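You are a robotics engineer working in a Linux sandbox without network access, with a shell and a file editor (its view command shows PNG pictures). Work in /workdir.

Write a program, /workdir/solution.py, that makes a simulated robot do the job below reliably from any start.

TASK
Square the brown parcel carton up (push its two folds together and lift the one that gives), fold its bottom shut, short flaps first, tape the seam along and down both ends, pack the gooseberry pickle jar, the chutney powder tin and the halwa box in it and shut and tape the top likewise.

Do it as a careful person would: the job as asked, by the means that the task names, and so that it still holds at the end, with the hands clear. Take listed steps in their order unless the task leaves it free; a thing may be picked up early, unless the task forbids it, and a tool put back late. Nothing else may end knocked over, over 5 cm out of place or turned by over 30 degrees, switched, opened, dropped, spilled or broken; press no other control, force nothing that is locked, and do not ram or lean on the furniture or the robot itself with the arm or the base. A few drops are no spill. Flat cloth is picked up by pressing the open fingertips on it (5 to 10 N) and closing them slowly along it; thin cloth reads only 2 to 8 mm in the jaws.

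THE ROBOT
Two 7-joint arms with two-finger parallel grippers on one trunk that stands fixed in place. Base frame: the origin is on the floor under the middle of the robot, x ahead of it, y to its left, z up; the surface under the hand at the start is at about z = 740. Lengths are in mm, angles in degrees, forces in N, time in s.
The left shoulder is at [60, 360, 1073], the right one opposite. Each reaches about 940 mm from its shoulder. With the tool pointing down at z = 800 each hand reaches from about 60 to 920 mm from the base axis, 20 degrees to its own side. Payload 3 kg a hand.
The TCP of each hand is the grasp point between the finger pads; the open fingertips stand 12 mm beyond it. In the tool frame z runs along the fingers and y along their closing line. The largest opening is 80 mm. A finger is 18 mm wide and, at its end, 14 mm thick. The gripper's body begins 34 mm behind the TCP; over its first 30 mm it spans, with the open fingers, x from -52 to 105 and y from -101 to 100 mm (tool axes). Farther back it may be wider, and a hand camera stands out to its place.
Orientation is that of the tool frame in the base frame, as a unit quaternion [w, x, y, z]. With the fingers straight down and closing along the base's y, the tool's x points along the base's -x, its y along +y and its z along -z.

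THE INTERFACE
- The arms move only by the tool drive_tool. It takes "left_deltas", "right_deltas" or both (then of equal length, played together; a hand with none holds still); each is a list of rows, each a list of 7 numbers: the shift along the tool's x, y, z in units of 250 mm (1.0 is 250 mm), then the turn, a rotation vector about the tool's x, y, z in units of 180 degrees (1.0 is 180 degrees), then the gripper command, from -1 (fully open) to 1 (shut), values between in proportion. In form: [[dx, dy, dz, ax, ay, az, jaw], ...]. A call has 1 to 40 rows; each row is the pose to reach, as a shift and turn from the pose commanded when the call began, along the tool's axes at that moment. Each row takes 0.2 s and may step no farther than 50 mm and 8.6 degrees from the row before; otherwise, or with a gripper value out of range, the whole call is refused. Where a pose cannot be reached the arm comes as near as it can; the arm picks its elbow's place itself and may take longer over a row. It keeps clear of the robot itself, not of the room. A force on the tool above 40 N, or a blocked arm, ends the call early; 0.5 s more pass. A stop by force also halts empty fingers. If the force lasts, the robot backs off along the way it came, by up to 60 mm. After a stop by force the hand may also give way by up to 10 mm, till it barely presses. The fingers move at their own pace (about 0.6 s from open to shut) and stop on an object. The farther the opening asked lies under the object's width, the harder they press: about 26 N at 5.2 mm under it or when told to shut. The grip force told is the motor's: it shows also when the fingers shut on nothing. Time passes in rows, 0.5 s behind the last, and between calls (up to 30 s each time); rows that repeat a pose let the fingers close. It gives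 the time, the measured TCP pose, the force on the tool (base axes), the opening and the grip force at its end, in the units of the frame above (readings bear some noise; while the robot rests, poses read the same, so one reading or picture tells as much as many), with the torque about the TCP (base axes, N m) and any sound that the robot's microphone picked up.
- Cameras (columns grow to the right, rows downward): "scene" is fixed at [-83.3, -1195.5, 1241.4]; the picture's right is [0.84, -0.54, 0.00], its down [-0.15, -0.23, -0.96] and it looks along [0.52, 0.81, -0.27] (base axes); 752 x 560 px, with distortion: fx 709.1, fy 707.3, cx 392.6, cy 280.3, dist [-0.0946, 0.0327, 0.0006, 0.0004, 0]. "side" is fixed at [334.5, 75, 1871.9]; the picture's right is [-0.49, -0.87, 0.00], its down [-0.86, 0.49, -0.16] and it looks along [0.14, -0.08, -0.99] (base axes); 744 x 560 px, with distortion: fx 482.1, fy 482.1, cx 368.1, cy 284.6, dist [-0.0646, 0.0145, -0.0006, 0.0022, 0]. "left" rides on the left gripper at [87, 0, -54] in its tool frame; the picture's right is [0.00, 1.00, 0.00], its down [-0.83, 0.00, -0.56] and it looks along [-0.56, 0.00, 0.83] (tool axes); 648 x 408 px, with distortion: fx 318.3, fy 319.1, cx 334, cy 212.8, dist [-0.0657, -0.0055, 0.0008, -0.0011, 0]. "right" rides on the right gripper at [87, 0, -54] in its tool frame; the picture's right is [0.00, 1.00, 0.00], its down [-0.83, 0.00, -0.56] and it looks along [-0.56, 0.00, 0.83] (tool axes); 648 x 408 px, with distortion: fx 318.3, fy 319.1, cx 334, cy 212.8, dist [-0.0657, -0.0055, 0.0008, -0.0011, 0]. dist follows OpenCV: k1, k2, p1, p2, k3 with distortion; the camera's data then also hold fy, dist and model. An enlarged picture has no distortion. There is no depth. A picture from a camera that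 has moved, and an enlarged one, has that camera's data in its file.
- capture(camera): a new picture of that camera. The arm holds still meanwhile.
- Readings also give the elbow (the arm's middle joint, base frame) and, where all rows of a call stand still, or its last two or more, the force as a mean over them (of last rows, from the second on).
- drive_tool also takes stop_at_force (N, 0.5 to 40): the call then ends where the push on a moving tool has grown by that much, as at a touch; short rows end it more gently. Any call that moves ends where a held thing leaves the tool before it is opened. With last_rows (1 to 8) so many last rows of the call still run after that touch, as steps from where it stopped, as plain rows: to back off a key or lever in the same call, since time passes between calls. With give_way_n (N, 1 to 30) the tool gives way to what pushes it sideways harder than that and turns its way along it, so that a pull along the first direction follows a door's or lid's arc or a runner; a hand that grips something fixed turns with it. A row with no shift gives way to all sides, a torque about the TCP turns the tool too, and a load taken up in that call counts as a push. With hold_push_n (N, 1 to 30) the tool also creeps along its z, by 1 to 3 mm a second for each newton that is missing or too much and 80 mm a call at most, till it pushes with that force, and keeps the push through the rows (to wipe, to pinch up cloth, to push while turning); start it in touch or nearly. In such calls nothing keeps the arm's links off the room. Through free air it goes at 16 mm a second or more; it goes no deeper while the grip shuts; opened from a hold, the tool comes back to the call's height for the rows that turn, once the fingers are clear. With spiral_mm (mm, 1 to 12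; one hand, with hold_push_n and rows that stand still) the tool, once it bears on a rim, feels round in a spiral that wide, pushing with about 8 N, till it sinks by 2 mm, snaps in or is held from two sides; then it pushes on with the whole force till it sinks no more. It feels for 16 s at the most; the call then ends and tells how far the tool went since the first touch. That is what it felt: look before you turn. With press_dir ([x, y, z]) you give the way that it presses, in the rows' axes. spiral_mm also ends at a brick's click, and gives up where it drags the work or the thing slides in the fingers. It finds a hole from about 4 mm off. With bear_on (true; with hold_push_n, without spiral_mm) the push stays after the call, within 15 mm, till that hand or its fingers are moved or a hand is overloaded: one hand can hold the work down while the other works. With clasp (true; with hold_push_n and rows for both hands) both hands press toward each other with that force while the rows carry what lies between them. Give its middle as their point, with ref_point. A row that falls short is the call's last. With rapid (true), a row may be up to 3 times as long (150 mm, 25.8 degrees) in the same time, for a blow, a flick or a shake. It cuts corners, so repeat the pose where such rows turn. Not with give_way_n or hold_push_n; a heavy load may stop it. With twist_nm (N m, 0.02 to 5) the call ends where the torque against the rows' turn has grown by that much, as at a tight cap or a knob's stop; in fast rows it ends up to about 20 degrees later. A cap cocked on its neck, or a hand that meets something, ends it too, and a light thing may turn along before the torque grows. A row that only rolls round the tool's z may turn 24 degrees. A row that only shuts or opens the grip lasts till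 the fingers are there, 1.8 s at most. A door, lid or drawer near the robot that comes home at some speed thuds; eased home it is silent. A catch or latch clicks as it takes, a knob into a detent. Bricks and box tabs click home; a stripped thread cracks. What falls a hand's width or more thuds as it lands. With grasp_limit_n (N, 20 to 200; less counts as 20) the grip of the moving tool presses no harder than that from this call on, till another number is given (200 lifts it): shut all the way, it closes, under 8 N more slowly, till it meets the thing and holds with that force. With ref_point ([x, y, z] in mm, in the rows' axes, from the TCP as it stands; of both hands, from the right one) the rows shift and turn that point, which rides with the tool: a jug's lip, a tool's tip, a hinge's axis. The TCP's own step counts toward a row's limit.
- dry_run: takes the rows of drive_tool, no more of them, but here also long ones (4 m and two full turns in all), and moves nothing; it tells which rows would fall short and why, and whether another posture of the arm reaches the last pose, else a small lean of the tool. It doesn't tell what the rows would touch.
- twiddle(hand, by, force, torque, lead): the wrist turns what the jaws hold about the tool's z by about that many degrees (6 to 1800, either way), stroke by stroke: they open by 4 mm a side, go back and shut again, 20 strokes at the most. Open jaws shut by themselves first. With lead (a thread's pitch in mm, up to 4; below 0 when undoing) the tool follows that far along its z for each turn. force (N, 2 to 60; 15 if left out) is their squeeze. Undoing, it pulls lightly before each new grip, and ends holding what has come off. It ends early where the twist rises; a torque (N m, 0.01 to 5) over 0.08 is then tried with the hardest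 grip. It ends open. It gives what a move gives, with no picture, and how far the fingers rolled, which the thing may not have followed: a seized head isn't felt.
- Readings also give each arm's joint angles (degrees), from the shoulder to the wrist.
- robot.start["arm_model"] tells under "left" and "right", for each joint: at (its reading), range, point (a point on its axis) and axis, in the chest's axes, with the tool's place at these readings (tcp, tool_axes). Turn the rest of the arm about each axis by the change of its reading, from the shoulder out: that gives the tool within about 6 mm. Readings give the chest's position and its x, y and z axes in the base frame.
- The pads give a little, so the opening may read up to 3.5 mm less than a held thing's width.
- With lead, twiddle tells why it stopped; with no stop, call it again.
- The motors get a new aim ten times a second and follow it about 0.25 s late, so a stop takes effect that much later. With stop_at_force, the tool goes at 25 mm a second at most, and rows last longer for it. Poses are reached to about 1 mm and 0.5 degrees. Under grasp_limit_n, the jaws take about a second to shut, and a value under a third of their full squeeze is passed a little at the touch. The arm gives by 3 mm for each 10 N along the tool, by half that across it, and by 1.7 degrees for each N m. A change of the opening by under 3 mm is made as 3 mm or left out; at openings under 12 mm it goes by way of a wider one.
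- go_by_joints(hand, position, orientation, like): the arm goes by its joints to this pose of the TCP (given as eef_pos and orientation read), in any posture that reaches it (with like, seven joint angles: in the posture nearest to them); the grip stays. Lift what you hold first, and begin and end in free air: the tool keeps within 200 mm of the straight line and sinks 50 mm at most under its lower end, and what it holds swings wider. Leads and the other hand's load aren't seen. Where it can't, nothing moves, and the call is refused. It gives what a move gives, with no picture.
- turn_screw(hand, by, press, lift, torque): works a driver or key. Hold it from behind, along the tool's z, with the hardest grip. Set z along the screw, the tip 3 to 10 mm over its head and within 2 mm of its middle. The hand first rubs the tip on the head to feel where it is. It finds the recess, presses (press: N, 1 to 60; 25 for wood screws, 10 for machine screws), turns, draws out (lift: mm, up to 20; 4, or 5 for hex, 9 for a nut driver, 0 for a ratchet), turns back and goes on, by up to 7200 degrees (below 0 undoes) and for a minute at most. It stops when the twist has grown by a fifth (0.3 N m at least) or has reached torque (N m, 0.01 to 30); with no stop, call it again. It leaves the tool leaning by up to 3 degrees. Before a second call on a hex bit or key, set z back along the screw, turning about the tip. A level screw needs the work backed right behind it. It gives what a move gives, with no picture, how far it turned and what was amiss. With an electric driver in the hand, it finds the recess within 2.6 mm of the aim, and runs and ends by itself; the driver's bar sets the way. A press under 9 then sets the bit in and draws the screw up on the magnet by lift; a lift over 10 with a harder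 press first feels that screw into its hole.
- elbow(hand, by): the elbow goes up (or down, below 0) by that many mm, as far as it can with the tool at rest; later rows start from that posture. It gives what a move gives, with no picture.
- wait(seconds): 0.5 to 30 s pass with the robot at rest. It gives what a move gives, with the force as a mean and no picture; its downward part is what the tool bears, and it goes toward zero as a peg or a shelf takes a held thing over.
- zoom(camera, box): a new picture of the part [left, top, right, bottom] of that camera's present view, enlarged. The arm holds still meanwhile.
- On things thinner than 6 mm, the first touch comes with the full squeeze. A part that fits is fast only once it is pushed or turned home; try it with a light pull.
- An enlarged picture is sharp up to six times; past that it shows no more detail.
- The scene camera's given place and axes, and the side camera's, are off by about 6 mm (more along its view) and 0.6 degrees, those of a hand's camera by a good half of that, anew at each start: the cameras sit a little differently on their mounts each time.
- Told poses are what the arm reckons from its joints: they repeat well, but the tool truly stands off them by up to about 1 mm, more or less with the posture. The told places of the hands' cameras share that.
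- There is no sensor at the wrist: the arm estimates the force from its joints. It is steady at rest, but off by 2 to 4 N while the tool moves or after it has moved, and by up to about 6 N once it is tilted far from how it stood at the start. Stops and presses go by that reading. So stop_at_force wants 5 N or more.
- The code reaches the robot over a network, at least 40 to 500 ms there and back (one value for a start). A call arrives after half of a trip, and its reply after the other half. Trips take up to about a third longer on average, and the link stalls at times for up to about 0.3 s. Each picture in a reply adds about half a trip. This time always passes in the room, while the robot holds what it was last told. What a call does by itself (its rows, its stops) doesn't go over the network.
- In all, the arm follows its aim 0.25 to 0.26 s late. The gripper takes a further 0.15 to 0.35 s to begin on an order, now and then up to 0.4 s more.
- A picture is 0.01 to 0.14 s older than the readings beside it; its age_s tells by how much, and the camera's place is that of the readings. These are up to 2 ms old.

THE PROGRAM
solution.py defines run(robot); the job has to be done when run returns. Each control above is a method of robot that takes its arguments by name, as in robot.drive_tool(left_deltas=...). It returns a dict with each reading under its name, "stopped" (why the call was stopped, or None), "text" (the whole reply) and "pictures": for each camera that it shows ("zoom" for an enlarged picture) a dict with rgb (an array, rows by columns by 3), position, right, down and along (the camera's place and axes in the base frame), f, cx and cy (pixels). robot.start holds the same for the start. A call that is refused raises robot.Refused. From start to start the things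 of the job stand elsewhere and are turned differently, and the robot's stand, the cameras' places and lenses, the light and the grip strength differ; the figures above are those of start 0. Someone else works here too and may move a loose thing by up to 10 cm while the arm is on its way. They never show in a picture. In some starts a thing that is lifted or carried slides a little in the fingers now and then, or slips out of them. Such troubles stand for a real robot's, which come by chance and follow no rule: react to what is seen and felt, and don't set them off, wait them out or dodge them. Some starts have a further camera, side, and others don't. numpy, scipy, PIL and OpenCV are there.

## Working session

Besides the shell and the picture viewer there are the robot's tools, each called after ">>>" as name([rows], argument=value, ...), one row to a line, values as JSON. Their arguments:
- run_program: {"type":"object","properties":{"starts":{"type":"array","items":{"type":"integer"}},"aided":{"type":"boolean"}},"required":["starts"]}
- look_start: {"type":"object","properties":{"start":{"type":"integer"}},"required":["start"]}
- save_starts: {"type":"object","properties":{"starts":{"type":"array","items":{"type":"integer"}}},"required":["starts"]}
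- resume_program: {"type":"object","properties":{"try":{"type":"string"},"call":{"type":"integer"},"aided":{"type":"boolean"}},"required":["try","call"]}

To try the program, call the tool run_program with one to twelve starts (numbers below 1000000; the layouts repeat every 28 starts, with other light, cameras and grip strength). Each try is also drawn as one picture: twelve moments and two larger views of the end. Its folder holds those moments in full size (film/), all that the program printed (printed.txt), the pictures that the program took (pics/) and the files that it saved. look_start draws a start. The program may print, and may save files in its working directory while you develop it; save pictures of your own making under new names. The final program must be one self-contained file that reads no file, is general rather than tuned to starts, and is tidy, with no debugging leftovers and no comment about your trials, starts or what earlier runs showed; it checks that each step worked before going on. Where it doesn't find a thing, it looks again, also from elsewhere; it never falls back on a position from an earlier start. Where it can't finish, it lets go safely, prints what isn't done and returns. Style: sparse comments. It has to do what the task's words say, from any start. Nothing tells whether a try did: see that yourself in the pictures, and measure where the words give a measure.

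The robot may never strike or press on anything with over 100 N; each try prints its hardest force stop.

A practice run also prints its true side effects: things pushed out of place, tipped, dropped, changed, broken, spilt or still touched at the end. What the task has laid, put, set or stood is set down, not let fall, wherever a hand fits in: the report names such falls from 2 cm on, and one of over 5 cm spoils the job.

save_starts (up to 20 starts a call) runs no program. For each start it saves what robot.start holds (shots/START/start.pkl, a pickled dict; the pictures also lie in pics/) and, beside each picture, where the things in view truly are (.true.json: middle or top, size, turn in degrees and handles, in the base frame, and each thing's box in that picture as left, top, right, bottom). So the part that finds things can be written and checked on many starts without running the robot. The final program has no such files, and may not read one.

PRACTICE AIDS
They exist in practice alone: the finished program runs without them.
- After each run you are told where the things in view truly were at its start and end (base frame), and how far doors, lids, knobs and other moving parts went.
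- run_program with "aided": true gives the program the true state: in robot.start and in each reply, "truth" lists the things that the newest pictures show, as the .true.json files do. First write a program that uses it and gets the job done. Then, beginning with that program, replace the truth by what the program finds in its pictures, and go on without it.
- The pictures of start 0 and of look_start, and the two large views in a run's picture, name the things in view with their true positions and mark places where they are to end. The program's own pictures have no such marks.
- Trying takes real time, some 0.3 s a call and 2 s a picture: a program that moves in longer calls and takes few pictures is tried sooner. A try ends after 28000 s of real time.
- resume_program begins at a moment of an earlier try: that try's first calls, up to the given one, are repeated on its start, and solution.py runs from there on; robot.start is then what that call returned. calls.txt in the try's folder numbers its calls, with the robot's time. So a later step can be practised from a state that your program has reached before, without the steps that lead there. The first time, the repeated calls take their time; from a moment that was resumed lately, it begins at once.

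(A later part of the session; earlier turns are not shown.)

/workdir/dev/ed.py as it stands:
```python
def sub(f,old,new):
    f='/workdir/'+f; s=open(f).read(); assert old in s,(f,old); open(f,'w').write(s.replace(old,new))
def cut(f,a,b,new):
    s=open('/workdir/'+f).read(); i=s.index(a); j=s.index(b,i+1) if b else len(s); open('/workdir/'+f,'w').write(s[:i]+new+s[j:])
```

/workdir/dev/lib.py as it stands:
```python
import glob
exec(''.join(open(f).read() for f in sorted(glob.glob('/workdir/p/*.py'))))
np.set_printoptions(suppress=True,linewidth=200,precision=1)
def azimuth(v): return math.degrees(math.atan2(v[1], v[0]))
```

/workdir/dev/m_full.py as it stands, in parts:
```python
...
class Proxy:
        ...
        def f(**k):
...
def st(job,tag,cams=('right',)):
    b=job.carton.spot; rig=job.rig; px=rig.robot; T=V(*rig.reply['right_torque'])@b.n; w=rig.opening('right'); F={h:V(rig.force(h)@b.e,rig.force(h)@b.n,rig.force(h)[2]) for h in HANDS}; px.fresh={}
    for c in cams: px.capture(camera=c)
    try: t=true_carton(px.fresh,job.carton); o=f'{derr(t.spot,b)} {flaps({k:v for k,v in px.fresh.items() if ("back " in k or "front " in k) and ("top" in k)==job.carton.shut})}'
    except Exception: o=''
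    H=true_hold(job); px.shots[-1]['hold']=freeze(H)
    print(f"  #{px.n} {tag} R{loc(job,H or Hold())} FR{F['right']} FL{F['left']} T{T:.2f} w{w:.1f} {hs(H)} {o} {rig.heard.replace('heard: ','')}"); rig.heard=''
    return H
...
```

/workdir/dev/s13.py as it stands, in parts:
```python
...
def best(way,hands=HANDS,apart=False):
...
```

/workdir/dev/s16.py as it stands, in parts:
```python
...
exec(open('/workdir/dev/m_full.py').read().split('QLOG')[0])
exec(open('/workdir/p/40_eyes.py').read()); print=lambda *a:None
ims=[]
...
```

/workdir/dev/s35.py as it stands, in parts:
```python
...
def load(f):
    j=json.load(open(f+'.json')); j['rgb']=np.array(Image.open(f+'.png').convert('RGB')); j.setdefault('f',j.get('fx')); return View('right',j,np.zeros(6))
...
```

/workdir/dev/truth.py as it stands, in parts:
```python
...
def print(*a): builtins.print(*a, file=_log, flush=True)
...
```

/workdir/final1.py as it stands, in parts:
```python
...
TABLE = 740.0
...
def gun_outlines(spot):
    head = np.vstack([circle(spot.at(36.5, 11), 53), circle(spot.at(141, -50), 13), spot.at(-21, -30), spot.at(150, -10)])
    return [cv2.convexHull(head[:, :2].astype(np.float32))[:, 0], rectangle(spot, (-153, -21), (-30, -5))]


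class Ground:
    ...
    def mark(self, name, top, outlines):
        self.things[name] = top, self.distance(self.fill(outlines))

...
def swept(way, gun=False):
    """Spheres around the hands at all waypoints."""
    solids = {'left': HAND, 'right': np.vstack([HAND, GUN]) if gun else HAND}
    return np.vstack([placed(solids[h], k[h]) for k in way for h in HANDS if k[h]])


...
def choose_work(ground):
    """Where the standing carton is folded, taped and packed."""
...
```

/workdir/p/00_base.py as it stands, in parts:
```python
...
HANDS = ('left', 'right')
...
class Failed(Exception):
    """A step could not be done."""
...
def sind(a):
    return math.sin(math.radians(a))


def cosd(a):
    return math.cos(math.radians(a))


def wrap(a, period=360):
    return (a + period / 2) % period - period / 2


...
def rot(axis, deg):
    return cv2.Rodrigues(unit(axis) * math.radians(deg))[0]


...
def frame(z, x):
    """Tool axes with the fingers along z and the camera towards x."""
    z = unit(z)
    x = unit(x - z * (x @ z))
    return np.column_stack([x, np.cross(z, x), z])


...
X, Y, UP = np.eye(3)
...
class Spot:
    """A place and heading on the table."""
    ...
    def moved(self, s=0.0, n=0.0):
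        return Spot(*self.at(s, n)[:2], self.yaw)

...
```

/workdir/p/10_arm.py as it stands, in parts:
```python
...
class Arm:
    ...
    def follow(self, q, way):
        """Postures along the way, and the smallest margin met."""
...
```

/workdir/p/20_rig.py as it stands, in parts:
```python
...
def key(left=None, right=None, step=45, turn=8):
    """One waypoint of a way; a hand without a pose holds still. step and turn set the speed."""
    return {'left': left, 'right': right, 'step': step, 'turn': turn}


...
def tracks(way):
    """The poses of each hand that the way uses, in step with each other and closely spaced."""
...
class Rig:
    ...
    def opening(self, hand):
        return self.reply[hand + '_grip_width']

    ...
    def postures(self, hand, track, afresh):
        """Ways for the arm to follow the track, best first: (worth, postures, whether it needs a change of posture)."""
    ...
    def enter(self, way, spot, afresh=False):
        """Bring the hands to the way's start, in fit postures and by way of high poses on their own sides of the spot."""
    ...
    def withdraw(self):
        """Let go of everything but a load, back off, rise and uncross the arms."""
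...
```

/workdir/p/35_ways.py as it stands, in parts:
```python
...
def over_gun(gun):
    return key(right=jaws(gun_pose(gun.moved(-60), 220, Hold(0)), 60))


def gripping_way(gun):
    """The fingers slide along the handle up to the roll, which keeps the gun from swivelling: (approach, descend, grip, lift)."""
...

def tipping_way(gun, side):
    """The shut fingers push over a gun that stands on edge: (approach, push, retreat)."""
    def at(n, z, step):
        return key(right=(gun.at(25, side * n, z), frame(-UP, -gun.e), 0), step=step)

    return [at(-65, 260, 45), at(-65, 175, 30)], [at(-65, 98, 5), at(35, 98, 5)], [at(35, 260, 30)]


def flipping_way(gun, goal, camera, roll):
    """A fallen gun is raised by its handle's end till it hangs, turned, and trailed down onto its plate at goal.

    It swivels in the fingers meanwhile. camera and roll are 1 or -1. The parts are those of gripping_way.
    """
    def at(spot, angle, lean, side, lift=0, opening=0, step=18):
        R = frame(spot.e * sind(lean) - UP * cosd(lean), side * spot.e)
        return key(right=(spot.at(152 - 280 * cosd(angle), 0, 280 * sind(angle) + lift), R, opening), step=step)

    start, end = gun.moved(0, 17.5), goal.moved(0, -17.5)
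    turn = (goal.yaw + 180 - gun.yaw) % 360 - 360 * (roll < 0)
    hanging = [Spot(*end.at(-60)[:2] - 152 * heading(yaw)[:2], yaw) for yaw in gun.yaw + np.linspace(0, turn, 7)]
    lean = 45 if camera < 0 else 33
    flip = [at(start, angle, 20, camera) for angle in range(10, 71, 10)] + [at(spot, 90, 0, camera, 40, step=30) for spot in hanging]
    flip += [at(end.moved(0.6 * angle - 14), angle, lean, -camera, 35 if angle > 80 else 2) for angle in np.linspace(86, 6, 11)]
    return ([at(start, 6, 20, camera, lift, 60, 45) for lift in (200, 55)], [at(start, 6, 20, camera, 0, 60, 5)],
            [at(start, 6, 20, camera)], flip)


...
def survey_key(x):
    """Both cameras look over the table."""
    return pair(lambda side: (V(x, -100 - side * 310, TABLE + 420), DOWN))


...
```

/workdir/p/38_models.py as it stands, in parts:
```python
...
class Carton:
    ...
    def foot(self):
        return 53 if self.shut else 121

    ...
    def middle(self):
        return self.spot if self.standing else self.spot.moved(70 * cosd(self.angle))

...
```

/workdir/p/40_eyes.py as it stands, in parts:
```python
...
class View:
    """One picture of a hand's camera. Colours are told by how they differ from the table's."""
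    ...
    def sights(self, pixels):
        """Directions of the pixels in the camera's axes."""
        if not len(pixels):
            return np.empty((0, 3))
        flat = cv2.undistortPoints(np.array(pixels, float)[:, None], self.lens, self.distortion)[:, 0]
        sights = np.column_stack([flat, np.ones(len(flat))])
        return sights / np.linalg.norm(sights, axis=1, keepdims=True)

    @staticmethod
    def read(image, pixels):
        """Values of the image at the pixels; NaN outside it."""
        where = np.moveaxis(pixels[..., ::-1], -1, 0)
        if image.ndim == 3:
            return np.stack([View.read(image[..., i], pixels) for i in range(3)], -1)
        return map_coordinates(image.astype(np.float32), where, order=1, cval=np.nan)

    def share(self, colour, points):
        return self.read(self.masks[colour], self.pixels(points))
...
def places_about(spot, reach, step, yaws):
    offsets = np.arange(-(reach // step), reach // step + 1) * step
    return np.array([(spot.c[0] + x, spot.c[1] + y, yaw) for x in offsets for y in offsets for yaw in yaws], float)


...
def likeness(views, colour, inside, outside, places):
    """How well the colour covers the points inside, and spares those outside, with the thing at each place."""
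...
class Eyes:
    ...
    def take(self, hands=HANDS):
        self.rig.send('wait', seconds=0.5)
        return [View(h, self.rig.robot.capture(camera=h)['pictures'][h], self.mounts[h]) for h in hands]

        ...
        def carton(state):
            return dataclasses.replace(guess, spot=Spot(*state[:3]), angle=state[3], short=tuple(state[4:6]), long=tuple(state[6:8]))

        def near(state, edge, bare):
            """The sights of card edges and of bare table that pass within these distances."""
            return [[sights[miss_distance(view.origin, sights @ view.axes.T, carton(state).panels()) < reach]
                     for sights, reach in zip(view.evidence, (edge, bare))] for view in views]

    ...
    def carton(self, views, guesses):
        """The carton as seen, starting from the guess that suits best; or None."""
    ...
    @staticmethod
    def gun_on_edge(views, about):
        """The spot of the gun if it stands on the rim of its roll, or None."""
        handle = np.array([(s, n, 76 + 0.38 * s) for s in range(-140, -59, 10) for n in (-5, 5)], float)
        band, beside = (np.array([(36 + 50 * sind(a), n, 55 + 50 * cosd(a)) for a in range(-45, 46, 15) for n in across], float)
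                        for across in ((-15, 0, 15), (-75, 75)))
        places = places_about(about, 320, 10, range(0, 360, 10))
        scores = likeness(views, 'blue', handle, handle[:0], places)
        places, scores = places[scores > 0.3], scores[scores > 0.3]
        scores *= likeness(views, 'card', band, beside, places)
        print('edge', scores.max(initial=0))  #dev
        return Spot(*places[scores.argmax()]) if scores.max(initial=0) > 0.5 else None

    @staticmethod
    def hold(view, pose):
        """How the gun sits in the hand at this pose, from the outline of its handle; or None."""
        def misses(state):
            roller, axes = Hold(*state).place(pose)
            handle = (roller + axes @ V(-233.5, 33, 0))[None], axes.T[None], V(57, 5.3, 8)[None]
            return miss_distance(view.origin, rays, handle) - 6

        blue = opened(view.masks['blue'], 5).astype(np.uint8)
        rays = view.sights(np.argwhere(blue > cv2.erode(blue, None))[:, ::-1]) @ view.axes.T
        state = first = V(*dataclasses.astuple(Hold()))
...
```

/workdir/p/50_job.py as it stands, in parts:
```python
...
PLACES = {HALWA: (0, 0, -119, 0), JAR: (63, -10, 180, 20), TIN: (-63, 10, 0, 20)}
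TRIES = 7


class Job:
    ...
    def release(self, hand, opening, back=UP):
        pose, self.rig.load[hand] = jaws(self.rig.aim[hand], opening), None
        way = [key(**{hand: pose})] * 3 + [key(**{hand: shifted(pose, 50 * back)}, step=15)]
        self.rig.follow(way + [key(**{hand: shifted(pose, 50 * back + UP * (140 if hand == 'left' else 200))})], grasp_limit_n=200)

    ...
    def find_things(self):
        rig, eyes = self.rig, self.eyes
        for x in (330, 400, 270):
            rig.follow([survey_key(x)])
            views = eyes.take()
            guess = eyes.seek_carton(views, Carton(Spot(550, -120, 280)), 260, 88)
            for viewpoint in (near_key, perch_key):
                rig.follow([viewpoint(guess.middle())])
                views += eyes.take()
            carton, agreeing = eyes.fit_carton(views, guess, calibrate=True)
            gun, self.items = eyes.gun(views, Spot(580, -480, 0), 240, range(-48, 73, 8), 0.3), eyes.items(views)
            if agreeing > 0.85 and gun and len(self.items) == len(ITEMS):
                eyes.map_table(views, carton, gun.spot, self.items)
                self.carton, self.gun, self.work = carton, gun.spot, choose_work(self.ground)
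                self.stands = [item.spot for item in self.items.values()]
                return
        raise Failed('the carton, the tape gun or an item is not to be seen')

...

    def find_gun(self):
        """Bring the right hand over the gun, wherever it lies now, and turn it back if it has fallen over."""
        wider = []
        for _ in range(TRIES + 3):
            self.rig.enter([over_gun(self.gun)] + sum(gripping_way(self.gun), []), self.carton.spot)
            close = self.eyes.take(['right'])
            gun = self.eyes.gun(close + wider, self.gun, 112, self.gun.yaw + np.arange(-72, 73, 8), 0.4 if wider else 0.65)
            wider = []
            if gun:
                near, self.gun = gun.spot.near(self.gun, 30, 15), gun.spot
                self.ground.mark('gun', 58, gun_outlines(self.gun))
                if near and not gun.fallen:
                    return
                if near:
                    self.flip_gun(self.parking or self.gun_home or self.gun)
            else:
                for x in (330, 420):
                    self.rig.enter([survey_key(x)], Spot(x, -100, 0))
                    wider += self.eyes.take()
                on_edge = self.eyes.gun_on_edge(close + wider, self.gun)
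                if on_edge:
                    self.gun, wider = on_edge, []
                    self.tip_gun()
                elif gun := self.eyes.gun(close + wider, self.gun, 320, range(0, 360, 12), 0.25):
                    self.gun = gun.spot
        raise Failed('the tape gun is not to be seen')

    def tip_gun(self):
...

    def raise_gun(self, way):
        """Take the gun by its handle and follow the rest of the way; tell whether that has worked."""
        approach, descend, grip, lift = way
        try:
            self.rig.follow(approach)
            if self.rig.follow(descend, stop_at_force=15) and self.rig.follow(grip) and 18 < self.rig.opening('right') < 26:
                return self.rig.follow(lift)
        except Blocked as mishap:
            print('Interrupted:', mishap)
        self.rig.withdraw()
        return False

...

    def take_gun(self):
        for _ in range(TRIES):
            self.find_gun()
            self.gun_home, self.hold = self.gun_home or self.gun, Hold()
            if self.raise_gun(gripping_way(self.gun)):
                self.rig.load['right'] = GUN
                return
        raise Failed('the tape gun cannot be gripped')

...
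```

```bash
cd /workdir && export OMP_NUM_THREADS=1 && python3 - <<'E'
import pickle
from PIL import Image
A=[('116_start125',92),('116_start125',97),('116_start130',48),('116_start130',68),('115_start130',49),('114_start125',170)]
M=Image.new('RGB',(1296,408*3))
for i,(d,n) in enumerate(A):
    s=[x for x in pickle.load(open('runs/'+d+'/shots2.pkl','rb')) if x['n']==n][0]; M.paste(Image.fromarray(s['pic']['rgb']),(648*(i%2),408*(i//2))); print(s['truth'].get('blue tape gun'))
M.save('view/a.png')
E
ls runs/116_start125/film | head -20; cat p/30_poses.py | sed -n 60,100p; cat p/15_ground.py p/45_layout.py
```

```text
{'name': 'blue tape gun', 'centre': [586.0, -498.0, 817.0], 'size': [307.0, 125.0, 58.0], 'yaw': -26.0, 'tilt': 90, 'foot_top_z': [694.0, 940.0], 'handles': [[517.0, -464.0, 873.0]]}
None
{'name': 'blue tape gun', 'centre': [466.0, -537.0, 787.0], 'size': [307.0, 125.0, 58.0], 'yaw': 10.0, 'tilt': 90, 'foot_top_z': [667.0, 906.0], 'handles': [[375.0, -553.0, 765.0]]}
{'name': 'blue tape gun', 'centre': [470.0, -609.0, 787.0], 'size': [307.0, 125.0, 58.0], 'yaw': -8.0, 'tilt': 90, 'foot_top_z': [669.0, 906.0], 'handles': [[378.0, -596.0, 766.0]]}
{'name': 'blue tape gun', 'centre': [506.0, -537.0, 789.0], 'size': [307.0, 125.0, 58.0], 'yaw': 23.0, 'tilt': 90, 'foot_top_z': [676.0, 903.0], 'handles': [[420.0, -575.0, 772.0]]}
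{'name': 'blue tape gun', 'centre': [623.0, -364.0, 792.0], 'size': [307.0, 125.0, 58.0], 'yaw': -102.0, 'tilt': 90, 'foot_top_z': [687.0, 898.0], 'handles': [[643.0, -272.0, 781.0]]}
00_0s.png
01_23s.png
02_47s.png
03_69s.png
04_90s.png
05_104s.png
06_117s.png
07_145s.png
08_162s.png
09_202s.png
10_239s.png
11_267s.png


def nudge_pose(box, side, squeeze, z, slope):
    """Open fingertips against an end wall."""
    return tip_at(box.at(side * (103.5 - squeeze), 0, z), frame(-side * box.e * cosd(slope) - UP * sind(slope), UP), 9)


@dataclasses.dataclass
class Hold:
    """How the gun sits in the hand: the fingers' tilt against the roll's axis, and the roller's place along and above them."""
    tilt: float = 18.4
    along: float = 173.0
    above: float = 0.0

    @property
    def tool(self):
        return frame(V(sind(self.tilt), 0, -cosd(self.tilt)), -X)

    @property
    def roller(self):
        return V(self.along, -33, self.above)

    def place(self, pose):
        """The roller's middle and the gun's axes with the hand at this pose."""
        axes = pose[1] @ self.tool.T
        return pose[0] + axes @ self.roller, axes


def roller_pose(box, hold, s, z, pitch, n=0.0):
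    """Right hand holding the gun with its roller across the seam; pitch 0 has the handle above the roller."""
    x = -UP * cosd(pitch) - box.e * sind(pitch)
    gun = np.column_stack([x, np.cross(box.n, x), box.n])
    return box.at(s, n, z) - gun @ hold.roller, gun @ hold.tool




# ---------------------------------------------------------------- table map

def rectangle(spot, s, n):
    return np.array([spot.at(a, b) for a, b in ((s[0], n[0]), (s[1], n[0]), (s[1], n[1]), (s[0], n[1]))])


def circle(middle, radius):
    return np.array([middle + radius * heading(a) for a in range(0, 360, 15)])


def dotted(outline, z=0.0):
    """Points along a closed outline, as spheres without a radius."""
    points = np.vstack([np.linspace(a, b, 2 + int(np.linalg.norm(b - a) / 20)) for a, b in zip(outline, np.roll(outline, 1, 0))])
    return np.column_stack([points + UP * z, np.zeros(len(points))])


def gun_outlines(spot):
    head = np.vstack([circle(spot.at(36.5, 11), 53), circle(spot.at(141, -50), 13), spot.at(-21, -30), spot.at(150, -10)])
    return [cv2.convexHull(head[:, :2].astype(np.float32))[:, 0], rectangle(spot, (-153, -21), (-30, -5))]


class Ground:
    """Map of the table top and of what stands on it."""
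    CELL, CORNER, SHAPE = 4.0, V(100, -900), (260, 400)

    def __init__(self):
        self.things, self.table = {}, None

    def points(self):
        cells = np.stack(np.indices(self.SHAPE), -1)
        return np.dstack([self.CORNER + cells * self.CELL, np.full(self.SHAPE, TABLE)])

    def look_up(self, field, points):
        cells = np.clip(np.rint((points[:, :2] - self.CORNER) / self.CELL).astype(int), 0, np.array(self.SHAPE) - 1)
        return field[cells[:, 0], cells[:, 1]]

    def fill(self, outlines):
        mask = np.zeros(self.SHAPE, np.uint8)
        for outline in outlines:
            cells = (outline[:, :2] - self.CORNER) / self.CELL
            cv2.fillPoly(mask, [np.rint(cells[:, ::-1] * 16).astype(np.int32)], 1, shift=4)
        return mask > 0

    def distance(self, mask):
        """Distance of each cell from the masked area, negative within it."""
        outside, inside = (cv2.distanceTransform(m.astype(np.uint8), cv2.DIST_L2, 5) for m in (~mask, mask))
        return np.minimum(outside - inside, 500) * self.CELL

    def mark(self, name, top, outlines):
        self.things[name] = top, self.distance(self.fill(outlines))

    def clearance(self, solid, ignore=()):
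        least = 1000.0
        for name, (top, field) in self.things.items():
            if name not in ignore:
                aside, above = self.look_up(field, solid), solid[:, 2] - TABLE - top
                apart = np.where((aside > 0) & (above > 0), np.hypot(aside, above), np.maximum(aside, above))
                least = min(least, float((apart - solid[:, 3]).min()))
        return least

    def support(self, points):
        """How far the points lie within the table's edges."""
        return float(-self.look_up(self.table, points).max())


# ---------------------------------------------------------------- choice of places

ORIGIN = Spot(0, 0, 0)
RIGHT_SHOULDER = np.array([(60, -360, 1073, 125), (60, -360, 973, 65), (60, -360, 873, 65)], float)


def swept(way, gun=False):
    """Spheres around the hands at all waypoints."""
    solids = {'left': HAND, 'right': np.vstack([HAND, GUN]) if gun else HAND}
    return np.vstack([placed(solids[h], k[h]) for k in way for h in HANDS if k[h]])


def moved_to(solid, spot):
    return placed(solid, (spot.c - TABLE * UP, rot(UP, spot.yaw)))


def short_of(value, wanted):
    return max(0.0, wanted - value) ** 2 / wanted


def wrist_room(tube, angle):
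    """How far the left wrist stays from the right shoulder as it reaches for the lying carton."""
    return gap(swept(standing_way(tube, angle, tube, 121)[:2]), RIGHT_SHOULDER)


def choose_work(ground):
    """Where the standing carton is folded, taped and packed."""
    foot = dotted(rectangle(ORIGIN, (-104, 104), (-74, 74)))
    skewed = dotted(np.array([ORIGIN.at(s * 102 + n * 26, n * 68) for s, n in ((-1, -1), (1, -1), (1, 1), (-1, 1))]))
    column = np.vstack([foot, skewed]) - V(0, 0, 100, 0)
    early = np.vstack([swept(spreading_way(ORIGIN)), swept(turning_way(ORIGIN, Spot(40, 0, 32))),
                       swept(sum(taping_way(ORIGIN, 174, Hold()).values(), []), gun=True)])
    late = np.vstack([swept(sum(creasing_way(ORIGIN, True), [])), swept(folding_way(ORIGIN, 99, (-58, -58))),
                      swept(sum(taping_way(ORIGIN, 106, Hold()).values(), []), gun=True)])

    def cost(spot, aside):
        x, y = spot.c[:2]
        room = min(ground.clearance(moved_to(early, spot), ['gun']), ground.clearance(moved_to(late, spot), ['gun', *ITEMS]))
        awkward = (0.06 * abs(x - 515) + 0.15 * max(0, -130 - y) + 0.2 * max(0, 335 - x - y)
                   + np.interp(x, [540, 590], [1, 5]) * (0.04 * abs(y - np.interp(x, [550, 590], [-70, -112])) + 0.4 * abs(aside)))
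        return (short_of(room, 25) + 2 * short_of(ground.clearance(moved_to(column, spot)), 15)
                + 0.3 * short_of(ground.support(moved_to(foot, spot)), 15) + awkward)

    # The farther off the carton stands, the more it has to be turned for the right hand to reach behind it.
    places = [(Spot(x, y, np.interp(x, [460, 500, 550, 590], [238, 232, 228, 226]) + aside), aside)
              for x in range(460, 591, 10) for y in range(-170, -39, 10) for aside in (-4, 0, 4)
              if (aside == 0 or 485 < x < 565) and math.hypot(x, y - 400) < 793]
    return min(places, key=lambda place: cost(*place))[0]


def choose_squaring(ground, flat, work):
    """The route along which the flat carton is slid to where there is room to square it and stand it up."""
    outline = dotted(rectangle(ORIGIN, (-102, 242), (-121, 121)), 3)
    base = dotted(rectangle(ORIGIN, (-100, 240), (-51, 51)))
    hands = swept(opening_way(ORIGIN) + bending_way(ORIGIN.moved(60), 40))
    lying = dotted(rectangle(ORIGIN, (-100, 130), (-121, 121)), 3)
    at_present = min(ground.clearance(moved_to(outline, flat)), 12)

    def at_rest(spot):
        x, y = spot.c[:2]
        carried = min(ground.clearance(moved_to(lying, s)) for s in [spot.moved(135)] + route_between(spot.moved(60), work, count=3)[:2])
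        shift = np.linalg.norm(spot.c - flat.c) + 2 * abs(wrap(spot.yaw - flat.yaw))
        awkward = (max(0, 470 - x) + max(0, x - 620) + max(0, y - 10) + max(0, np.interp(x, [500, 600], [-170, -110]) - y)
                   + 3 * max(0, abs(wrap(spot.yaw - 266)) - 5))
        return (short_of(min(ground.clearance(moved_to(hands, spot)), carried), 25) + 0.25 * awkward
                + 3 * short_of(ground.support(moved_to(base, spot)), 12) + 0.02 * shift + 3 * (shift > 0))

    def on_the_way(route):
        return 3 * max(0, at_present - min(ground.clearance(moved_to(outline, s)) for s in route))

    spots = [flat] + [Spot(x, y, yaw) for x in range(440, 681, 15) for y in range(-200, 41, 10) for yaw in (256, 262, 270, 276)]
    rated = sorted(((at_rest(spot), spot) for spot in spots), key=lambda r: r[0])[:150]
    routes = [(cost, route_between(flat, spot, lag, 13)) for cost, spot in rated for lag in (1, 2.5, 0.4)]
    return min(routes, key=lambda r: r[0] + on_the_way(r[1]))[1]


def choose_slide(ground, tube, angle, shut):
    """How far the lying carton is slid to the left before the left hand takes it."""
    def wanted(by):
        front = dotted(rectangle(tube.moved(-by), (-110, -90), (-121, 52 if shut else 121)), 3)
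        return wrist_room(tube.moved(-by), angle) < (45 if by else 35) and ground.clearance(front) > 15

    return next((by for by in range(0, 300, 5) if not wanted(by)), 300)


def choose_turning(ground, work):
    """Where the carton is turned over. Near the robot, the right wrist has to be turned away from its shoulder."""
    def cost(spot):
        awkward = 0.2 * abs(spot.yaw - 263) + 1.2 * max(0, 264 + (460 - spot.c[0]) / 4 - spot.yaw)
        return (short_of(ground.clearance(swept(turning_way(work, spot)), ['gun']), 25) + short_of(wrist_room(spot.moved(0, 35), 90), 50)
                + 0.04 * np.linalg.norm(spot.c - work.c) + awkward)

    return min((Spot(*work.at(s, n)[:2], yaw) for s in range(-40, 81, 15) for n in (-20, 0, 20) for yaw in (257, 263, 269)), key=cost)


def choose_parking(ground, home, busy):
    """A place for the gun, as near its own as can be, that is clear of the solid busy."""
    def cost(spot):
        trial = Ground()
        trial.mark('gun', 58, gun_outlines(spot))
        outline = dotted(rectangle(spot, (-100, 154), (-63, 63)))
        return (short_of(trial.clearance(busy), 25) + 3 * short_of(min(ground.support(outline), ground.clearance(outline, ['gun'])), 15)
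                + 0.03 * np.linalg.norm(spot.c - home.c))

    return min((Spot(*home.c[:2] + V(dx, dy), home.yaw) for dx in range(-60, 61, 30) for dy in range(0, -241, -20)), key=cost)
```

View /workdir/view/a.png

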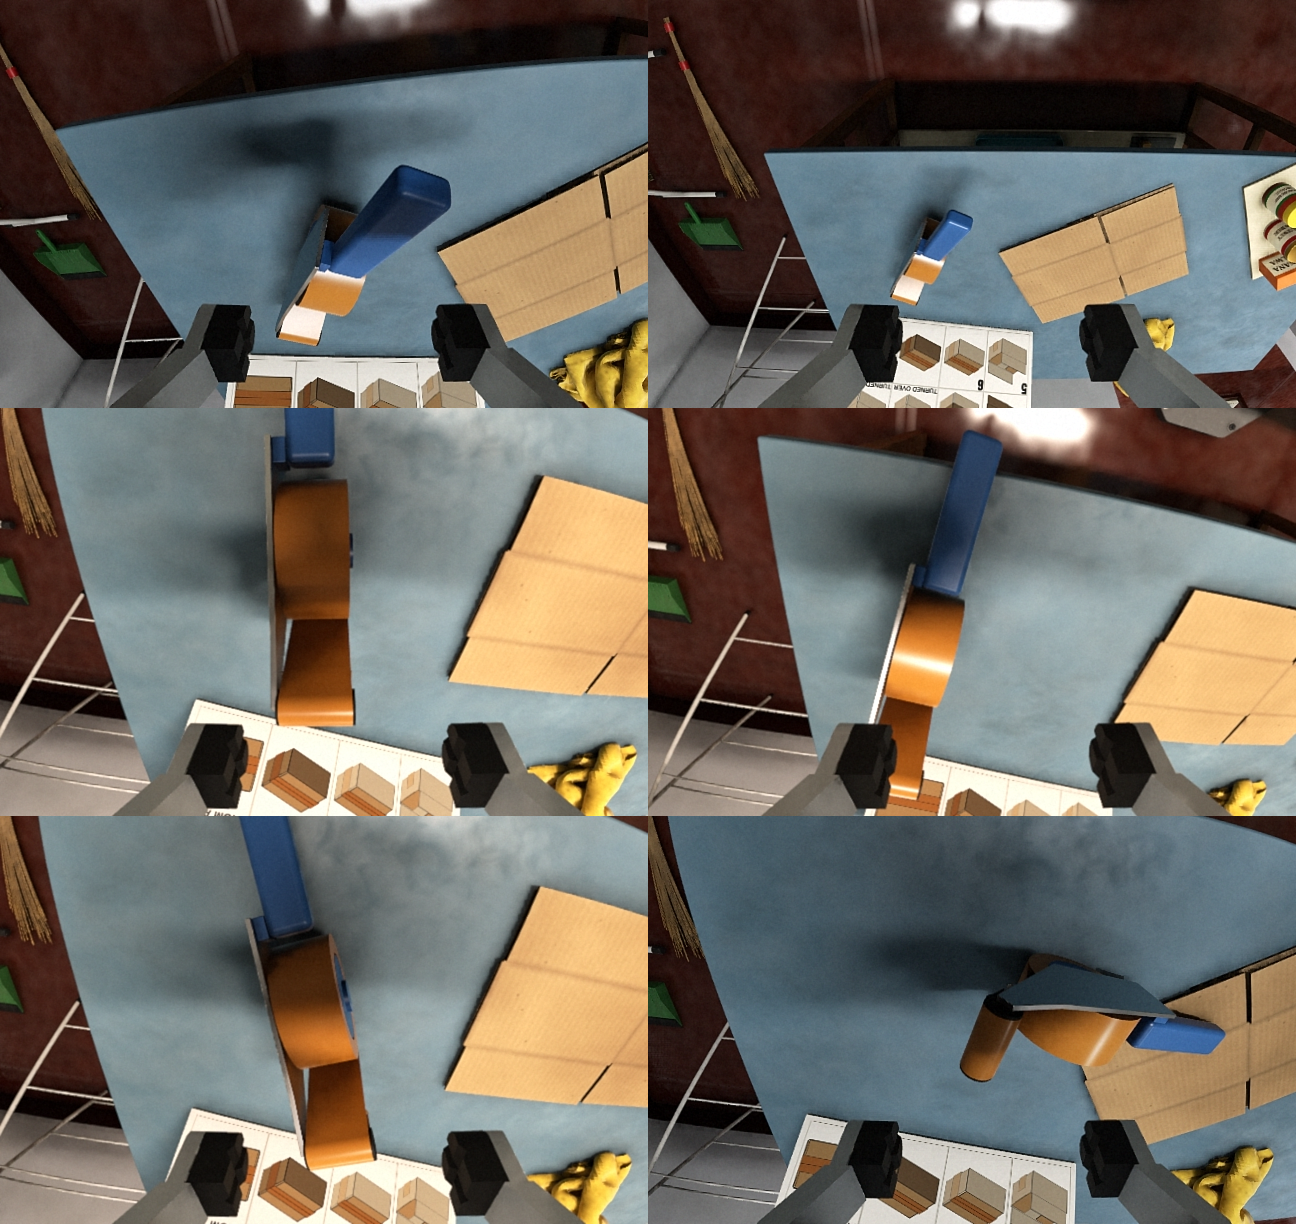

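```bash
cd /workdir && export OMP_NUM_THREADS=1 && sed -n 1,12p p/10_arm.py && grep -n "def frame" -A8 p/00_base.py && grep -n "class Spot" -A32 p/00_base.py && grep -n "def route_between" -A10 p/*.py && python3 - <<'E'
exec(open('dev/ed.py').read())
cut('p/35_ways.py','def tipping_way(','def flipping_way(','''def tipping_way(foot, stance, goal, camera, roll):
    """A gun that stands on edge is taken by the top of its roll, brought beside goal and tipped onto its plate.

    camera and roll are 1 or -1. The parts are those of gripping_way.
    """
    def at(spot, tilt=0, out=0, lift=0, opening=0, step=18):
        along, turn = rot(spot.n, stance.lean) @ UP, rot(stance.side * spot.e, tilt)
        grip = stance.side * 29 * spot.n + UP * stance.axle + along * (34 + out)
        return key(right=(spot.at(0, -stance.side * 29, lift) + turn @ grip, turn @ frame(-along, camera * spot.e), opening), step=step)

    end, turn = goal.moved(36, 11 + stance.side * 79), (goal.yaw - foot.yaw) % 360 - 360 * (roll < 0)
    carry = [at(Spot(*(foot.c + t * (end.c - foot.c))[:2], foot.yaw + t * turn), lift=12) for t in np.linspace(0, 1, 7)]
    return ([at(foot, 0, out, 0, 80, 45) for out in (180, 60)], [at(foot, opening=80, step=5)], [at(foot)],
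            carry + [at(end, tilt, lift=3, step=8) for tilt in range(0, 46, 9)])


''')
sub('p/38_models.py','''@dataclasses.dataclass
class Kind:''','''@dataclasses.dataclass
class Stance:
    """A way for the gun to stand on edge: the side (along its n) that is down, and how far its nose dips."""
    side: int
    pitch: float
    axle: float  # height of the roll's middle
    lean: float  # of a hand that takes the roll

    def handle(self):
        """Points on top of the handle, from the table under the roll's middle."""
        points = np.array([(s, n, 11.5 + 28.5 * self.side) for s in range(-176, -95, 10) for n in (-5, 5)])
        return points @ rot(Y, self.pitch).T + UP * self.axle


@dataclasses.dataclass
class Kind:''')
s=open('p/38_models.py').read().rstrip('\n')+'\nSTANCES = Stance(1, -21, 50, -28), Stance(1, 25.5, 50, 15), Stance(-1, -6.4, 61, 0)\n'; open('p/38_models.py','w').write(s)
cut('p/40_eyes.py','    def gun_on_edge(','    @staticmethod\n    def hold(','''    def gun_on_edge(views, about):
        """The spot under the roll and the stance of the gun if it stands on edge, or None."""
        def scores(stance, places):
            band, beside = (np.array([(50 * sind(a), n, stance.axle + 50 * cosd(a)) for a in range(-45, 46, 15) for n in across])
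                            for across in ((-18, 0, 18), (-75, 75)))
            rated = likeness(views, 'blue', stance.handle(), band[:0], places)
            likely = rated > 0.3
            rated[likely] *= likeness(views, 'card', band, beside, places[likely])
            return rated * likely

        found = []
        for stance in STANCES:
            places = places_about(about, 320, 10, range(0, 360, 10))
            spot = Spot(*places[scores(stance, places).argmax()])
            places = places_about(spot, 16, 2, spot.yaw + np.arange(-10, 11, 2))
            rated = scores(stance, places)
            found.append((rated.max(), Spot(*places[rated > rated.max() - 0.05].mean(0)), stance))
        print('edge', [round(float(f[0]), 2) for f in found])  #dev
        score, spot, stance = max(found, key=lambda candidate: candidate[0])
        return (spot, stance) if score > 0.6 else None

''')
cut('p/50_job.py','    def find_gun(','    def raise_gun(','''    def find_gun(self):
        """Bring the right hand over the gun, wherever it lies now, and turn it back if it has fallen over."""
        wider = []
        for _ in range(TRIES + 3):
            self.rig.enter([over_gun(self.gun)] + sum(gripping_way(self.gun), []), self.carton.spot)
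            close = self.eyes.take(['right'])
            gun = self.eyes.gun(close + wider, self.gun, 112, self.gun.yaw + np.arange(-72, 73, 8), 0.4 if wider else 0.65)
            wider = []
            if gun:
                near, self.gun = gun.spot.near(self.gun, 30, 15), gun.spot
                self.ground.mark('gun', 58, gun_outlines(self.gun))
                if near and not gun.fallen:
                    return
                if near:
                    self.right_gun(flipping_way, (self.gun,), (18, 26))
            else:
                for x in (330, 420):
                    self.rig.enter([survey_key(x)], Spot(x, -100, 0))
                    wider += self.eyes.take()
                if on_edge := self.eyes.gun_on_edge(close + wider, self.gun):
                    self.gun, wider = on_edge[0], []
                    self.right_gun(tipping_way, on_edge, (45, 62))
                elif gun := self.eyes.gun(close + wider, self.gun, 320, range(0, 360, 12), 0.25):
                    self.gun = gun.spot
        raise Failed('the tape gun is not to be seen')

''')
cut('p/50_job.py','    def raise_gun(','    def take_gun(','''    def raise_gun(self, way, widths=(18, 26)):
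        """Take the gun and follow the rest of the way; tell whether that has worked."""
        approach, descend, grip, lift = way
        try:
            self.rig.follow(approach)
            if self.rig.follow(descend, stop_at_force=15) and self.rig.follow(grip) and widths[0] < self.rig.opening('right') < widths[1]:
                return self.rig.follow(lift)
        except Blocked as mishap:
            print('Interrupted:', mishap)
        self.rig.withdraw()
        return False

    def right_gun(self, way_of, widths):
        """Lay a fallen gun at its place again, by that form of the way which suits the arm best."""
        def worth(way):
            return max((found[0] for found in self.rig.postures('right', tracks(sum(way, []))['right'], False)), default=-math.inf)

        way = max((way_of(self.parking, camera, roll) for camera in (-1, 1) for roll in (-1, 1)), key=worth)
        self.rig.enter(sum(way, []), self.carton.spot)
        if self.raise_gun(way, widths):
            self.release('right', min(80, widths[1] + 30), -self.rig.aim['right'][1][:, 2])
            self.gun = self.parking

''')
sub('p/50_job.py',"self.right_gun(flipping_way, (self.gun,), (18, 26))","self.right_gun(functools.partial(flipping_way, self.gun), HANDLE)")
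sub('p/50_job.py',"self.right_gun(tipping_way, on_edge, (45, 62))","self.right_gun(functools.partial(tipping_way, *on_edge), ROLL)")
sub('p/50_job.py',"def raise_gun(self, way, widths=(18, 26)):","def raise_gun(self, way, widths):")
sub('p/50_job.py',"if self.raise_gun(gripping_way(self.gun)):","if self.raise_gun(gripping_way(self.gun), HANDLE):")
sub('p/50_job.py',"TRIES = 7\n","HANDLE, ROLL = (18, 26), (45, 62)  # the openings that tell that this part of the gun is in the fingers\nTRIES = 7\n")
sub('p/50_job.py',"self.carton, self.gun, self.work = carton, gun.spot, choose_work(self.ground)","self.carton, self.gun, self.parking, self.work = carton, gun.spot, gun.spot, choose_work(self.ground)")
E
cat > dev/s38.py <<'E'
exec(open('/workdir/dev/lib.py').read())
import pickle,builtins,warnings,time,sys; warnings.simplefilter('ignore'); P=builtins.print; L=[]; print=lambda *a:L.append(a)
d=sys.argv[1]; S=pickle.load(open(d+'/shots2.pkl','rb')); st=pickle.load(open(d+'/state1.pkl','rb'))
for grp in sys.argv[2:]:
    a,b=map(int,grp.split('-')); ss=[s for s in S if a<=s['n']<=b and s['hand'] in HANDS]; views=[View(s['hand'],s['pic'],st['mounts'][s['hand']]) for s in ss]
    x=[s['truth']['blue tape gun'] for s in ss if 'blue tape gun' in s['truth']][0]; t=Spot(*x['centre'][:2],x['yaw']); L.clear()
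    t0=time.time(); e=Eyes.gun_on_edge(views,t.moved(40,40))
    P(grp,len(views),x['centre'],x['yaw'],x.get('tilt'),e and (round((e[0].c-t.c)@t.e,1),round((e[0].c-t.c)@t.n,1),round(wrap(e[0].yaw-t.yaw),1),e[1].pitch),L,round(time.time()-t0,1))
E
python3 dev/s38.py runs/115_start130 49-59 89-99 129-139; python3 dev/s38.py runs/114_start125 170-180 42-52 90-100 140-150;  python3 dev/s38.py runs/116_start125 64-74 68-74 92-102 96-102; python3 dev/s38.py runs/116_start130 48-58 68-78 88-98
```

```text
# ---------------------------------------------------------------- arms

STRETCHED = 27.0  # elbow angle of the longest reach
LINKS = 21  # spheres around an arm's links

# Solids are modelled as rows of spheres (x, y, z, radius).
HAND = np.array([(0, y, z, 9) for y in (-32, 0, 32) for z in (3, -12, -27)]
                + [(0, y, z, 22) for y in np.linspace(-80, 80, 7) for z in (-55, -80)]
                + [(-36, 0, -66, 19), (89, 0, -69, 21), (62, 0, -82, 10), (45, 0, -95, 10)]
                + [(0, 0, z, 46) for z in (-125, -160, -210, -245)], float)
GUN = np.array([(-68, 28, 22, 55), (-118, -8, 38, 30), (-164, -33, 53, 20), (72, 0, -24, 16), (105, 0, -34, 16)], float)
ITEM = np.array([(0, 0, 35, 36)], float)
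62:def frame(z, x):
63-    """Tool axes with the fingers along z and the camera towards x."""
64-    z = unit(z)
65-    x = unit(x - z * (x @ z))
66-    return np.column_stack([x, np.cross(z, x), z])
67-
68-
69-def tip_at(point, R, x=0.0, y=0.0):
70-    """Hand pose that puts the point (x, y) of the fingertips' end face at point."""
92:class Spot:
93-    """A place and heading on the table."""
94-
95-    def __init__(self, x, y, yaw):
96-        self.c, self.yaw = V(x, y, TABLE), yaw
97-        self.e, self.n = heading(yaw), heading(yaw + 90)
98-
99-    def at(self, s=0.0, n=0.0, z=0.0):
100-        return self.c + self.e * s + self.n * n + UP * z
101-
102-    def moved(self, s=0.0, n=0.0):
103-        return Spot(*self.at(s, n)[:2], self.yaw)
104-
105-    def near(self, other, distance, angle):
106-        return np.linalg.norm(self.c - other.c) <= distance and abs(wrap(self.yaw - other.yaw)) <= angle
107-
108-
109-def route_between(a, b, lag=1.0, count=5):
110-    """Places from a to b; with a lag over 1 the turning comes late."""
111-    return [Spot(*(a.c + (b.c - a.c) * t)[:2], a.yaw + wrap(b.yaw - a.yaw) * t ** lag) for t in np.linspace(0, 1, count)]
112-
113-
p/00_base.py:109:def route_between(a, b, lag=1.0, count=5):
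p/00_base.py-110-    """Places from a to b; with a lag over 1 the turning comes late."""
p/00_base.py-111-    return [Spot(*(a.c + (b.c - a.c) * t)[:2], a.yaw + wrap(b.yaw - a.yaw) * t ** lag) for t in np.linspace(0, 1, count)]
p/00_base.py-112-
p/00_base.py-113-
49-59 5 [506.0, -537.0, 789.0] 23.0 90 (np.float64(37.5), np.float64(-1.3), np.float64(-1.4), -21) [('edge', [1.0, 0.91, 1.0])] 1.3
89-99 5 [477.0, -502.0, 789.0] 48.0 90 (np.float64(38.8), np.float64(1.5), np.float64(0.2), -21) [('edge', [0.87, 0.47, 0.87])] 1.1
129-139 3 [477.0, -502.0, 789.0] 48.0 90 (np.float64(38.0), np.float64(2.6), np.float64(0.8), -21) [('edge', [0.79, 0.33, 0.77])] 0.8
170-180 5 [623.0, -364.0, 792.0] -102.0 90 (np.float64(33.7), np.float64(4.8), np.float64(2.1), -21) [('edge', [0.77, 0.36, 0.74])] 1.2
42-52 5 [600.0, -506.0, 767.0] 61.0 176 None [('edge', [0.3, 0.07, 0.33])] 1.0
90-100 5 [552.0, -622.0, 767.0] -63.0 176 None [('edge', [0.36, 0.21, 0.26])] 0.9
140-150 5 [548.0, -564.0, 767.0] 156.0 176 None [('edge', [0.36, 0.0, 0.24])] 0.9
64-74 5 [562.0, -479.0, 769.0] -6.0 0 None [('edge', [0.47, 0.38, 0.48])] 1.1
68-74 4 [562.0, -479.0, 769.0] -6.0 0 None [('edge', [0.56, 0.4, 0.56])] 0.8
92-102 5 [586.0, -498.0, 817.0] -26.0 90 (np.float64(30.5), np.float64(0.8), np.float64(1.7), 25.5) [('edge', [0.44, 0.69, 0.46])] 1.0
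96-102 4 [586.0, -498.0, 817.0] -26.0 90 (np.float64(29.2), np.float64(0.9), np.float64(1.1), 25.5) [('edge', [0.55, 0.77, 0.46])] 0.8
48-58 5 [466.0, -537.0, 787.0] 10.0 90 (np.float64(41.0), np.float64(-0.7), np.float64(-1.9), -21) [('edge', [0.99, 0.89, 0.97])] 1.1
68-78 5 [470.0, -609.0, 787.0] -8.0 90 (np.float64(39.4), np.float64(-0.9), np.float64(-1.1), -21) [('edge', [0.99, 0.53, 0.98])] 1.0
88-98 5 [452.0, -684.0, 785.0] -13.0 90 (np.float64(56.6), np.float64(-4.6), np.float64(-3.0), -6.4) [('edge', [0.91, 0.47, 0.91])] 1.1
```

```bash
cd /workdir && export OMP_NUM_THREADS=1 && python3 - <<'E'
exec(open('dev/ed.py').read())
cut('p/35_ways.py','def tipping_way(','def flipping_way(','''def tipping_way(foot, pitch, goal, camera, roll):
    """A gun that stands on the rim of its roll is taken by the roll's top, brought beside goal and tipped onto its plate.

    camera and roll are 1 or -1. The parts are those of gripping_way.
    """
    def at(spot, tilt=0, out=0, lift=0, opening=0, step=18):
        along, turn = rot(spot.n, pitch - 8) @ UP, rot(spot.e, tilt)
        grip = spot.at(0, -29, lift) + turn @ (spot.n * 29 + UP * 50 + along * (34 + out))
        return key(right=(grip, turn @ frame(-along, camera * spot.e), opening), step=step)

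    end, turn = goal.moved(36, 90), (goal.yaw - foot.yaw) % 360 - 360 * (roll < 0)
    carry = [at(Spot(*(foot.c + t * (end.c - foot.c))[:2], foot.yaw + t * turn), lift=12) for t in np.linspace(0, 1, 7)]
    return ([at(foot, 0, out, 0, 80, 45) for out in (180, 60)], [at(foot, opening=80, step=5)], [at(foot)],
            carry + [at(end, tilt, lift=3, step=8) for tilt in range(0, 46, 9)])


''')
cut('p/38_models.py','@dataclasses.dataclass\nclass Stance:','@dataclasses.dataclass\nclass Kind:','')
sub('p/38_models.py','STANCES = Stance(1, -21, 50, -28), Stance(1, 25.5, 50, 15), Stance(-1, -6.4, 61, 0)\n','')
cut('p/40_eyes.py','    def gun_on_edge(','    @staticmethod\n    def hold(','''    def gun_on_edge(views, about):
        """The spot under the roll and the dip of the nose if the gun stands on edge, propped by its handle or its nose; or None."""
        def scores(pitch, places):
            rated = likeness(views, 'blue', handle @ rot(Y, pitch).T + UP * 50, handle[:0], places)
            likely = rated > 0.3
            rated[likely] *= likeness(views, 'card', band, beside, places[likely])
            return rated * likely

        handle, found = np.array([(s, n, 40) for s in range(-176, -95, 10) for n in (-5, 5)]), []
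        band, beside = (np.array([(50 * sind(a), n, 50 + 50 * cosd(a)) for a in range(-45, 46, 15) for n in across])
                        for across in ((-18, 0, 18), (-75, 75)))
        for pitch in (-21, 25):
            places = places_about(about, 320, 10, range(0, 360, 10))
            spot = Spot(*places[scores(pitch, places).argmax()])
            places = places_about(spot, 16, 2, spot.yaw + np.arange(-10, 11, 2))
            rated = scores(pitch, places)
            found.append((rated.max(), Spot(*places[rated > rated.max() - 0.05].mean(0)), pitch))
        print('edge', [round(float(f[0]), 2) for f in found])  #dev
        score, spot, pitch = max(found, key=lambda candidate: candidate[0])
        return (spot, pitch) if score > 0.55 else None

''')
cut('p/50_job.py','    def find_gun(','    def raise_gun(','''    def find_gun(self):
        """Bring the right hand over the gun, wherever it lies now, and turn it back if it has fallen over."""
        wider = []
        for _ in range(TRIES + 3):
            self.rig.enter([over_gun(self.gun)] + sum(gripping_way(self.gun), []), self.carton.spot)
            close = self.eyes.take(['right'])
            gun = self.eyes.gun(close + wider, self.gun, 112, self.gun.yaw + np.arange(-72, 73, 8), 0.4 if wider else 0.65)
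            wider = [] if gun else self.seek_gun(close)
            if gun:
                near, self.gun = gun.spot.near(self.gun, 30, 15), gun.spot
                self.ground.mark('gun', 58, gun_outlines(self.gun))
                if near and not gun.fallen:
                    return
                if near:
                    self.right_gun(functools.partial(flipping_way, self.gun), HANDLE)
        raise Failed('the tape gun is not to be seen')

    def seek_gun(self, close):
        """Look for the gun over the whole table, and tip it over if it stands on edge. Returns the new views that still hold."""
        wider = []
        for x in (330, 420):
            self.rig.enter([survey_key(x)], Spot(x, -100, 0))
            wider += self.eyes.take()
        for least in (0.55, 0.25):
            if gun := self.eyes.gun(close + wider, self.gun, 320, range(0, 360, 12), least):
                self.gun = gun.spot
                break
            if on_edge := self.eyes.gun_on_edge(close + wider, self.gun):
                self.gun = on_edge[0]
                self.right_gun(functools.partial(tipping_way, *on_edge), ROLL)
                return []
        return wider

''')
E
sed -i 's/e\[1\].pitch/e[1]/; s/t0=time.time(); e=/t0=time.time(); g=Eyes.gun(views,t.moved(40,40),320,range(0,360,12),0.55); L[:]=[(l[1],float(l[2])) for l in L]+[bool(g)]; e=/' dev/s38.py
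python3 dev/s38.py runs/115_start130 49-59 89-99 129-139; python3 dev/s38.py runs/114_start125 170-180 42-52 90-100 140-150;  python3 dev/s38.py runs/116_start125 64-74 68-74 92-102 96-102; python3 dev/s38.py runs/116_start130 48-58 68-78 88-98
cat > dev/k9.py <<'E'
exec(open('/workdir/dev/lib.py').read())
for pitch in (-21,25):
    for cam in (-1,1):
        w=tipping_way(Spot(550,-400,0),pitch,Spot(570,-480,10),cam,1); s=swept(sum(w,[])); print(pitch,cam,(s[:,2]-s[:,3]).min()-TABLE)
E
python3 dev/k9.py
```

```text
49-59 5 [506.0, -537.0, 789.0] 23.0 90 (np.float64(37.5), np.float64(-1.3), np.float64(-1.4), -21) [(False, 0.54), (True, 0.44), False, ('edge', [1.0, 0.91])] 2.4
89-99 5 [477.0, -502.0, 789.0] 48.0 90 (np.float64(38.8), np.float64(1.5), np.float64(0.2), -21) [(False, 0.46), (True, 0.36), False, ('edge', [0.87, 0.46])] 2.2
129-139 3 [477.0, -502.0, 789.0] 48.0 90 (np.float64(38.0), np.float64(2.6), np.float64(0.8), -21) [(False, 0.45), (True, 0.36), False, ('edge', [0.79, 0.33])] 1.4
170-180 5 [623.0, -364.0, 792.0] -102.0 90 (np.float64(33.7), np.float64(4.8), np.float64(2.1), -21) [(False, 0.49), (True, 0.62), False, ('edge', [0.77, 0.38])] 2.4
42-52 5 [600.0, -506.0, 767.0] 61.0 176 None [(False, 0.13), (True, 0.7), True, ('edge', [0.3, 0.08])] 2.1
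90-100 5 [552.0, -622.0, 767.0] -63.0 176 None [(False, 0.16), (True, 0.83), True, ('edge', [0.36, 0.21])] 2.1
140-150 5 [548.0, -564.0, 767.0] 156.0 176 None [(False, 0.17), (True, 0.76), True, ('edge', [0.36, 0.0])] 2.2
64-74 5 [562.0, -479.0, 769.0] -6.0 0 None [(False, 0.75), True, ('edge', [0.47, 0.38])] 2.0
68-74 4 [562.0, -479.0, 769.0] -6.0 0 (np.float64(27.1), np.float64(-6.8), np.float64(3.8), -21) [(False, 0.75), True, ('edge', [0.56, 0.41])] 1.6
92-102 5 [586.0, -498.0, 817.0] -26.0 90 (np.float64(30.2), np.float64(1.2), np.float64(1.2), 25) [(False, 0.22), (True, 0.35), False, ('edge', [0.44, 0.69])] 2.8
96-102 4 [586.0, -498.0, 817.0] -26.0 90 (np.float64(29.2), np.float64(1.1), np.float64(0.8), 25) [(False, 0.24), (True, 0.39), False, ('edge', [0.55, 0.77])] 1.7
48-58 5 [466.0, -537.0, 787.0] 10.0 90 (np.float64(41.0), np.float64(-0.7), np.float64(-1.9), -21) [(False, 0.44), (True, 0.4), False, ('edge', [0.99, 0.9])] 2.1
68-78 5 [470.0, -609.0, 787.0] -8.0 90 (np.float64(39.4), np.float64(-0.9), np.float64(-1.1), -21) [(False, 0.41), (True, 0.36), False, ('edge', [0.99, 0.54])] 1.9
88-98 5 [452.0, -684.0, 785.0] -13.0 90 (np.float64(62.7), np.float64(-7.6), np.float64(-3.6), -21) [(False, 0.44), (True, 0.4), False, ('edge', [0.91, 0.48])] 1.9
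-21 -1 35.334901021925134
-21 1 35.334901021925134
25 -1 40.475545645007855
25 1 40.475545645007855
```

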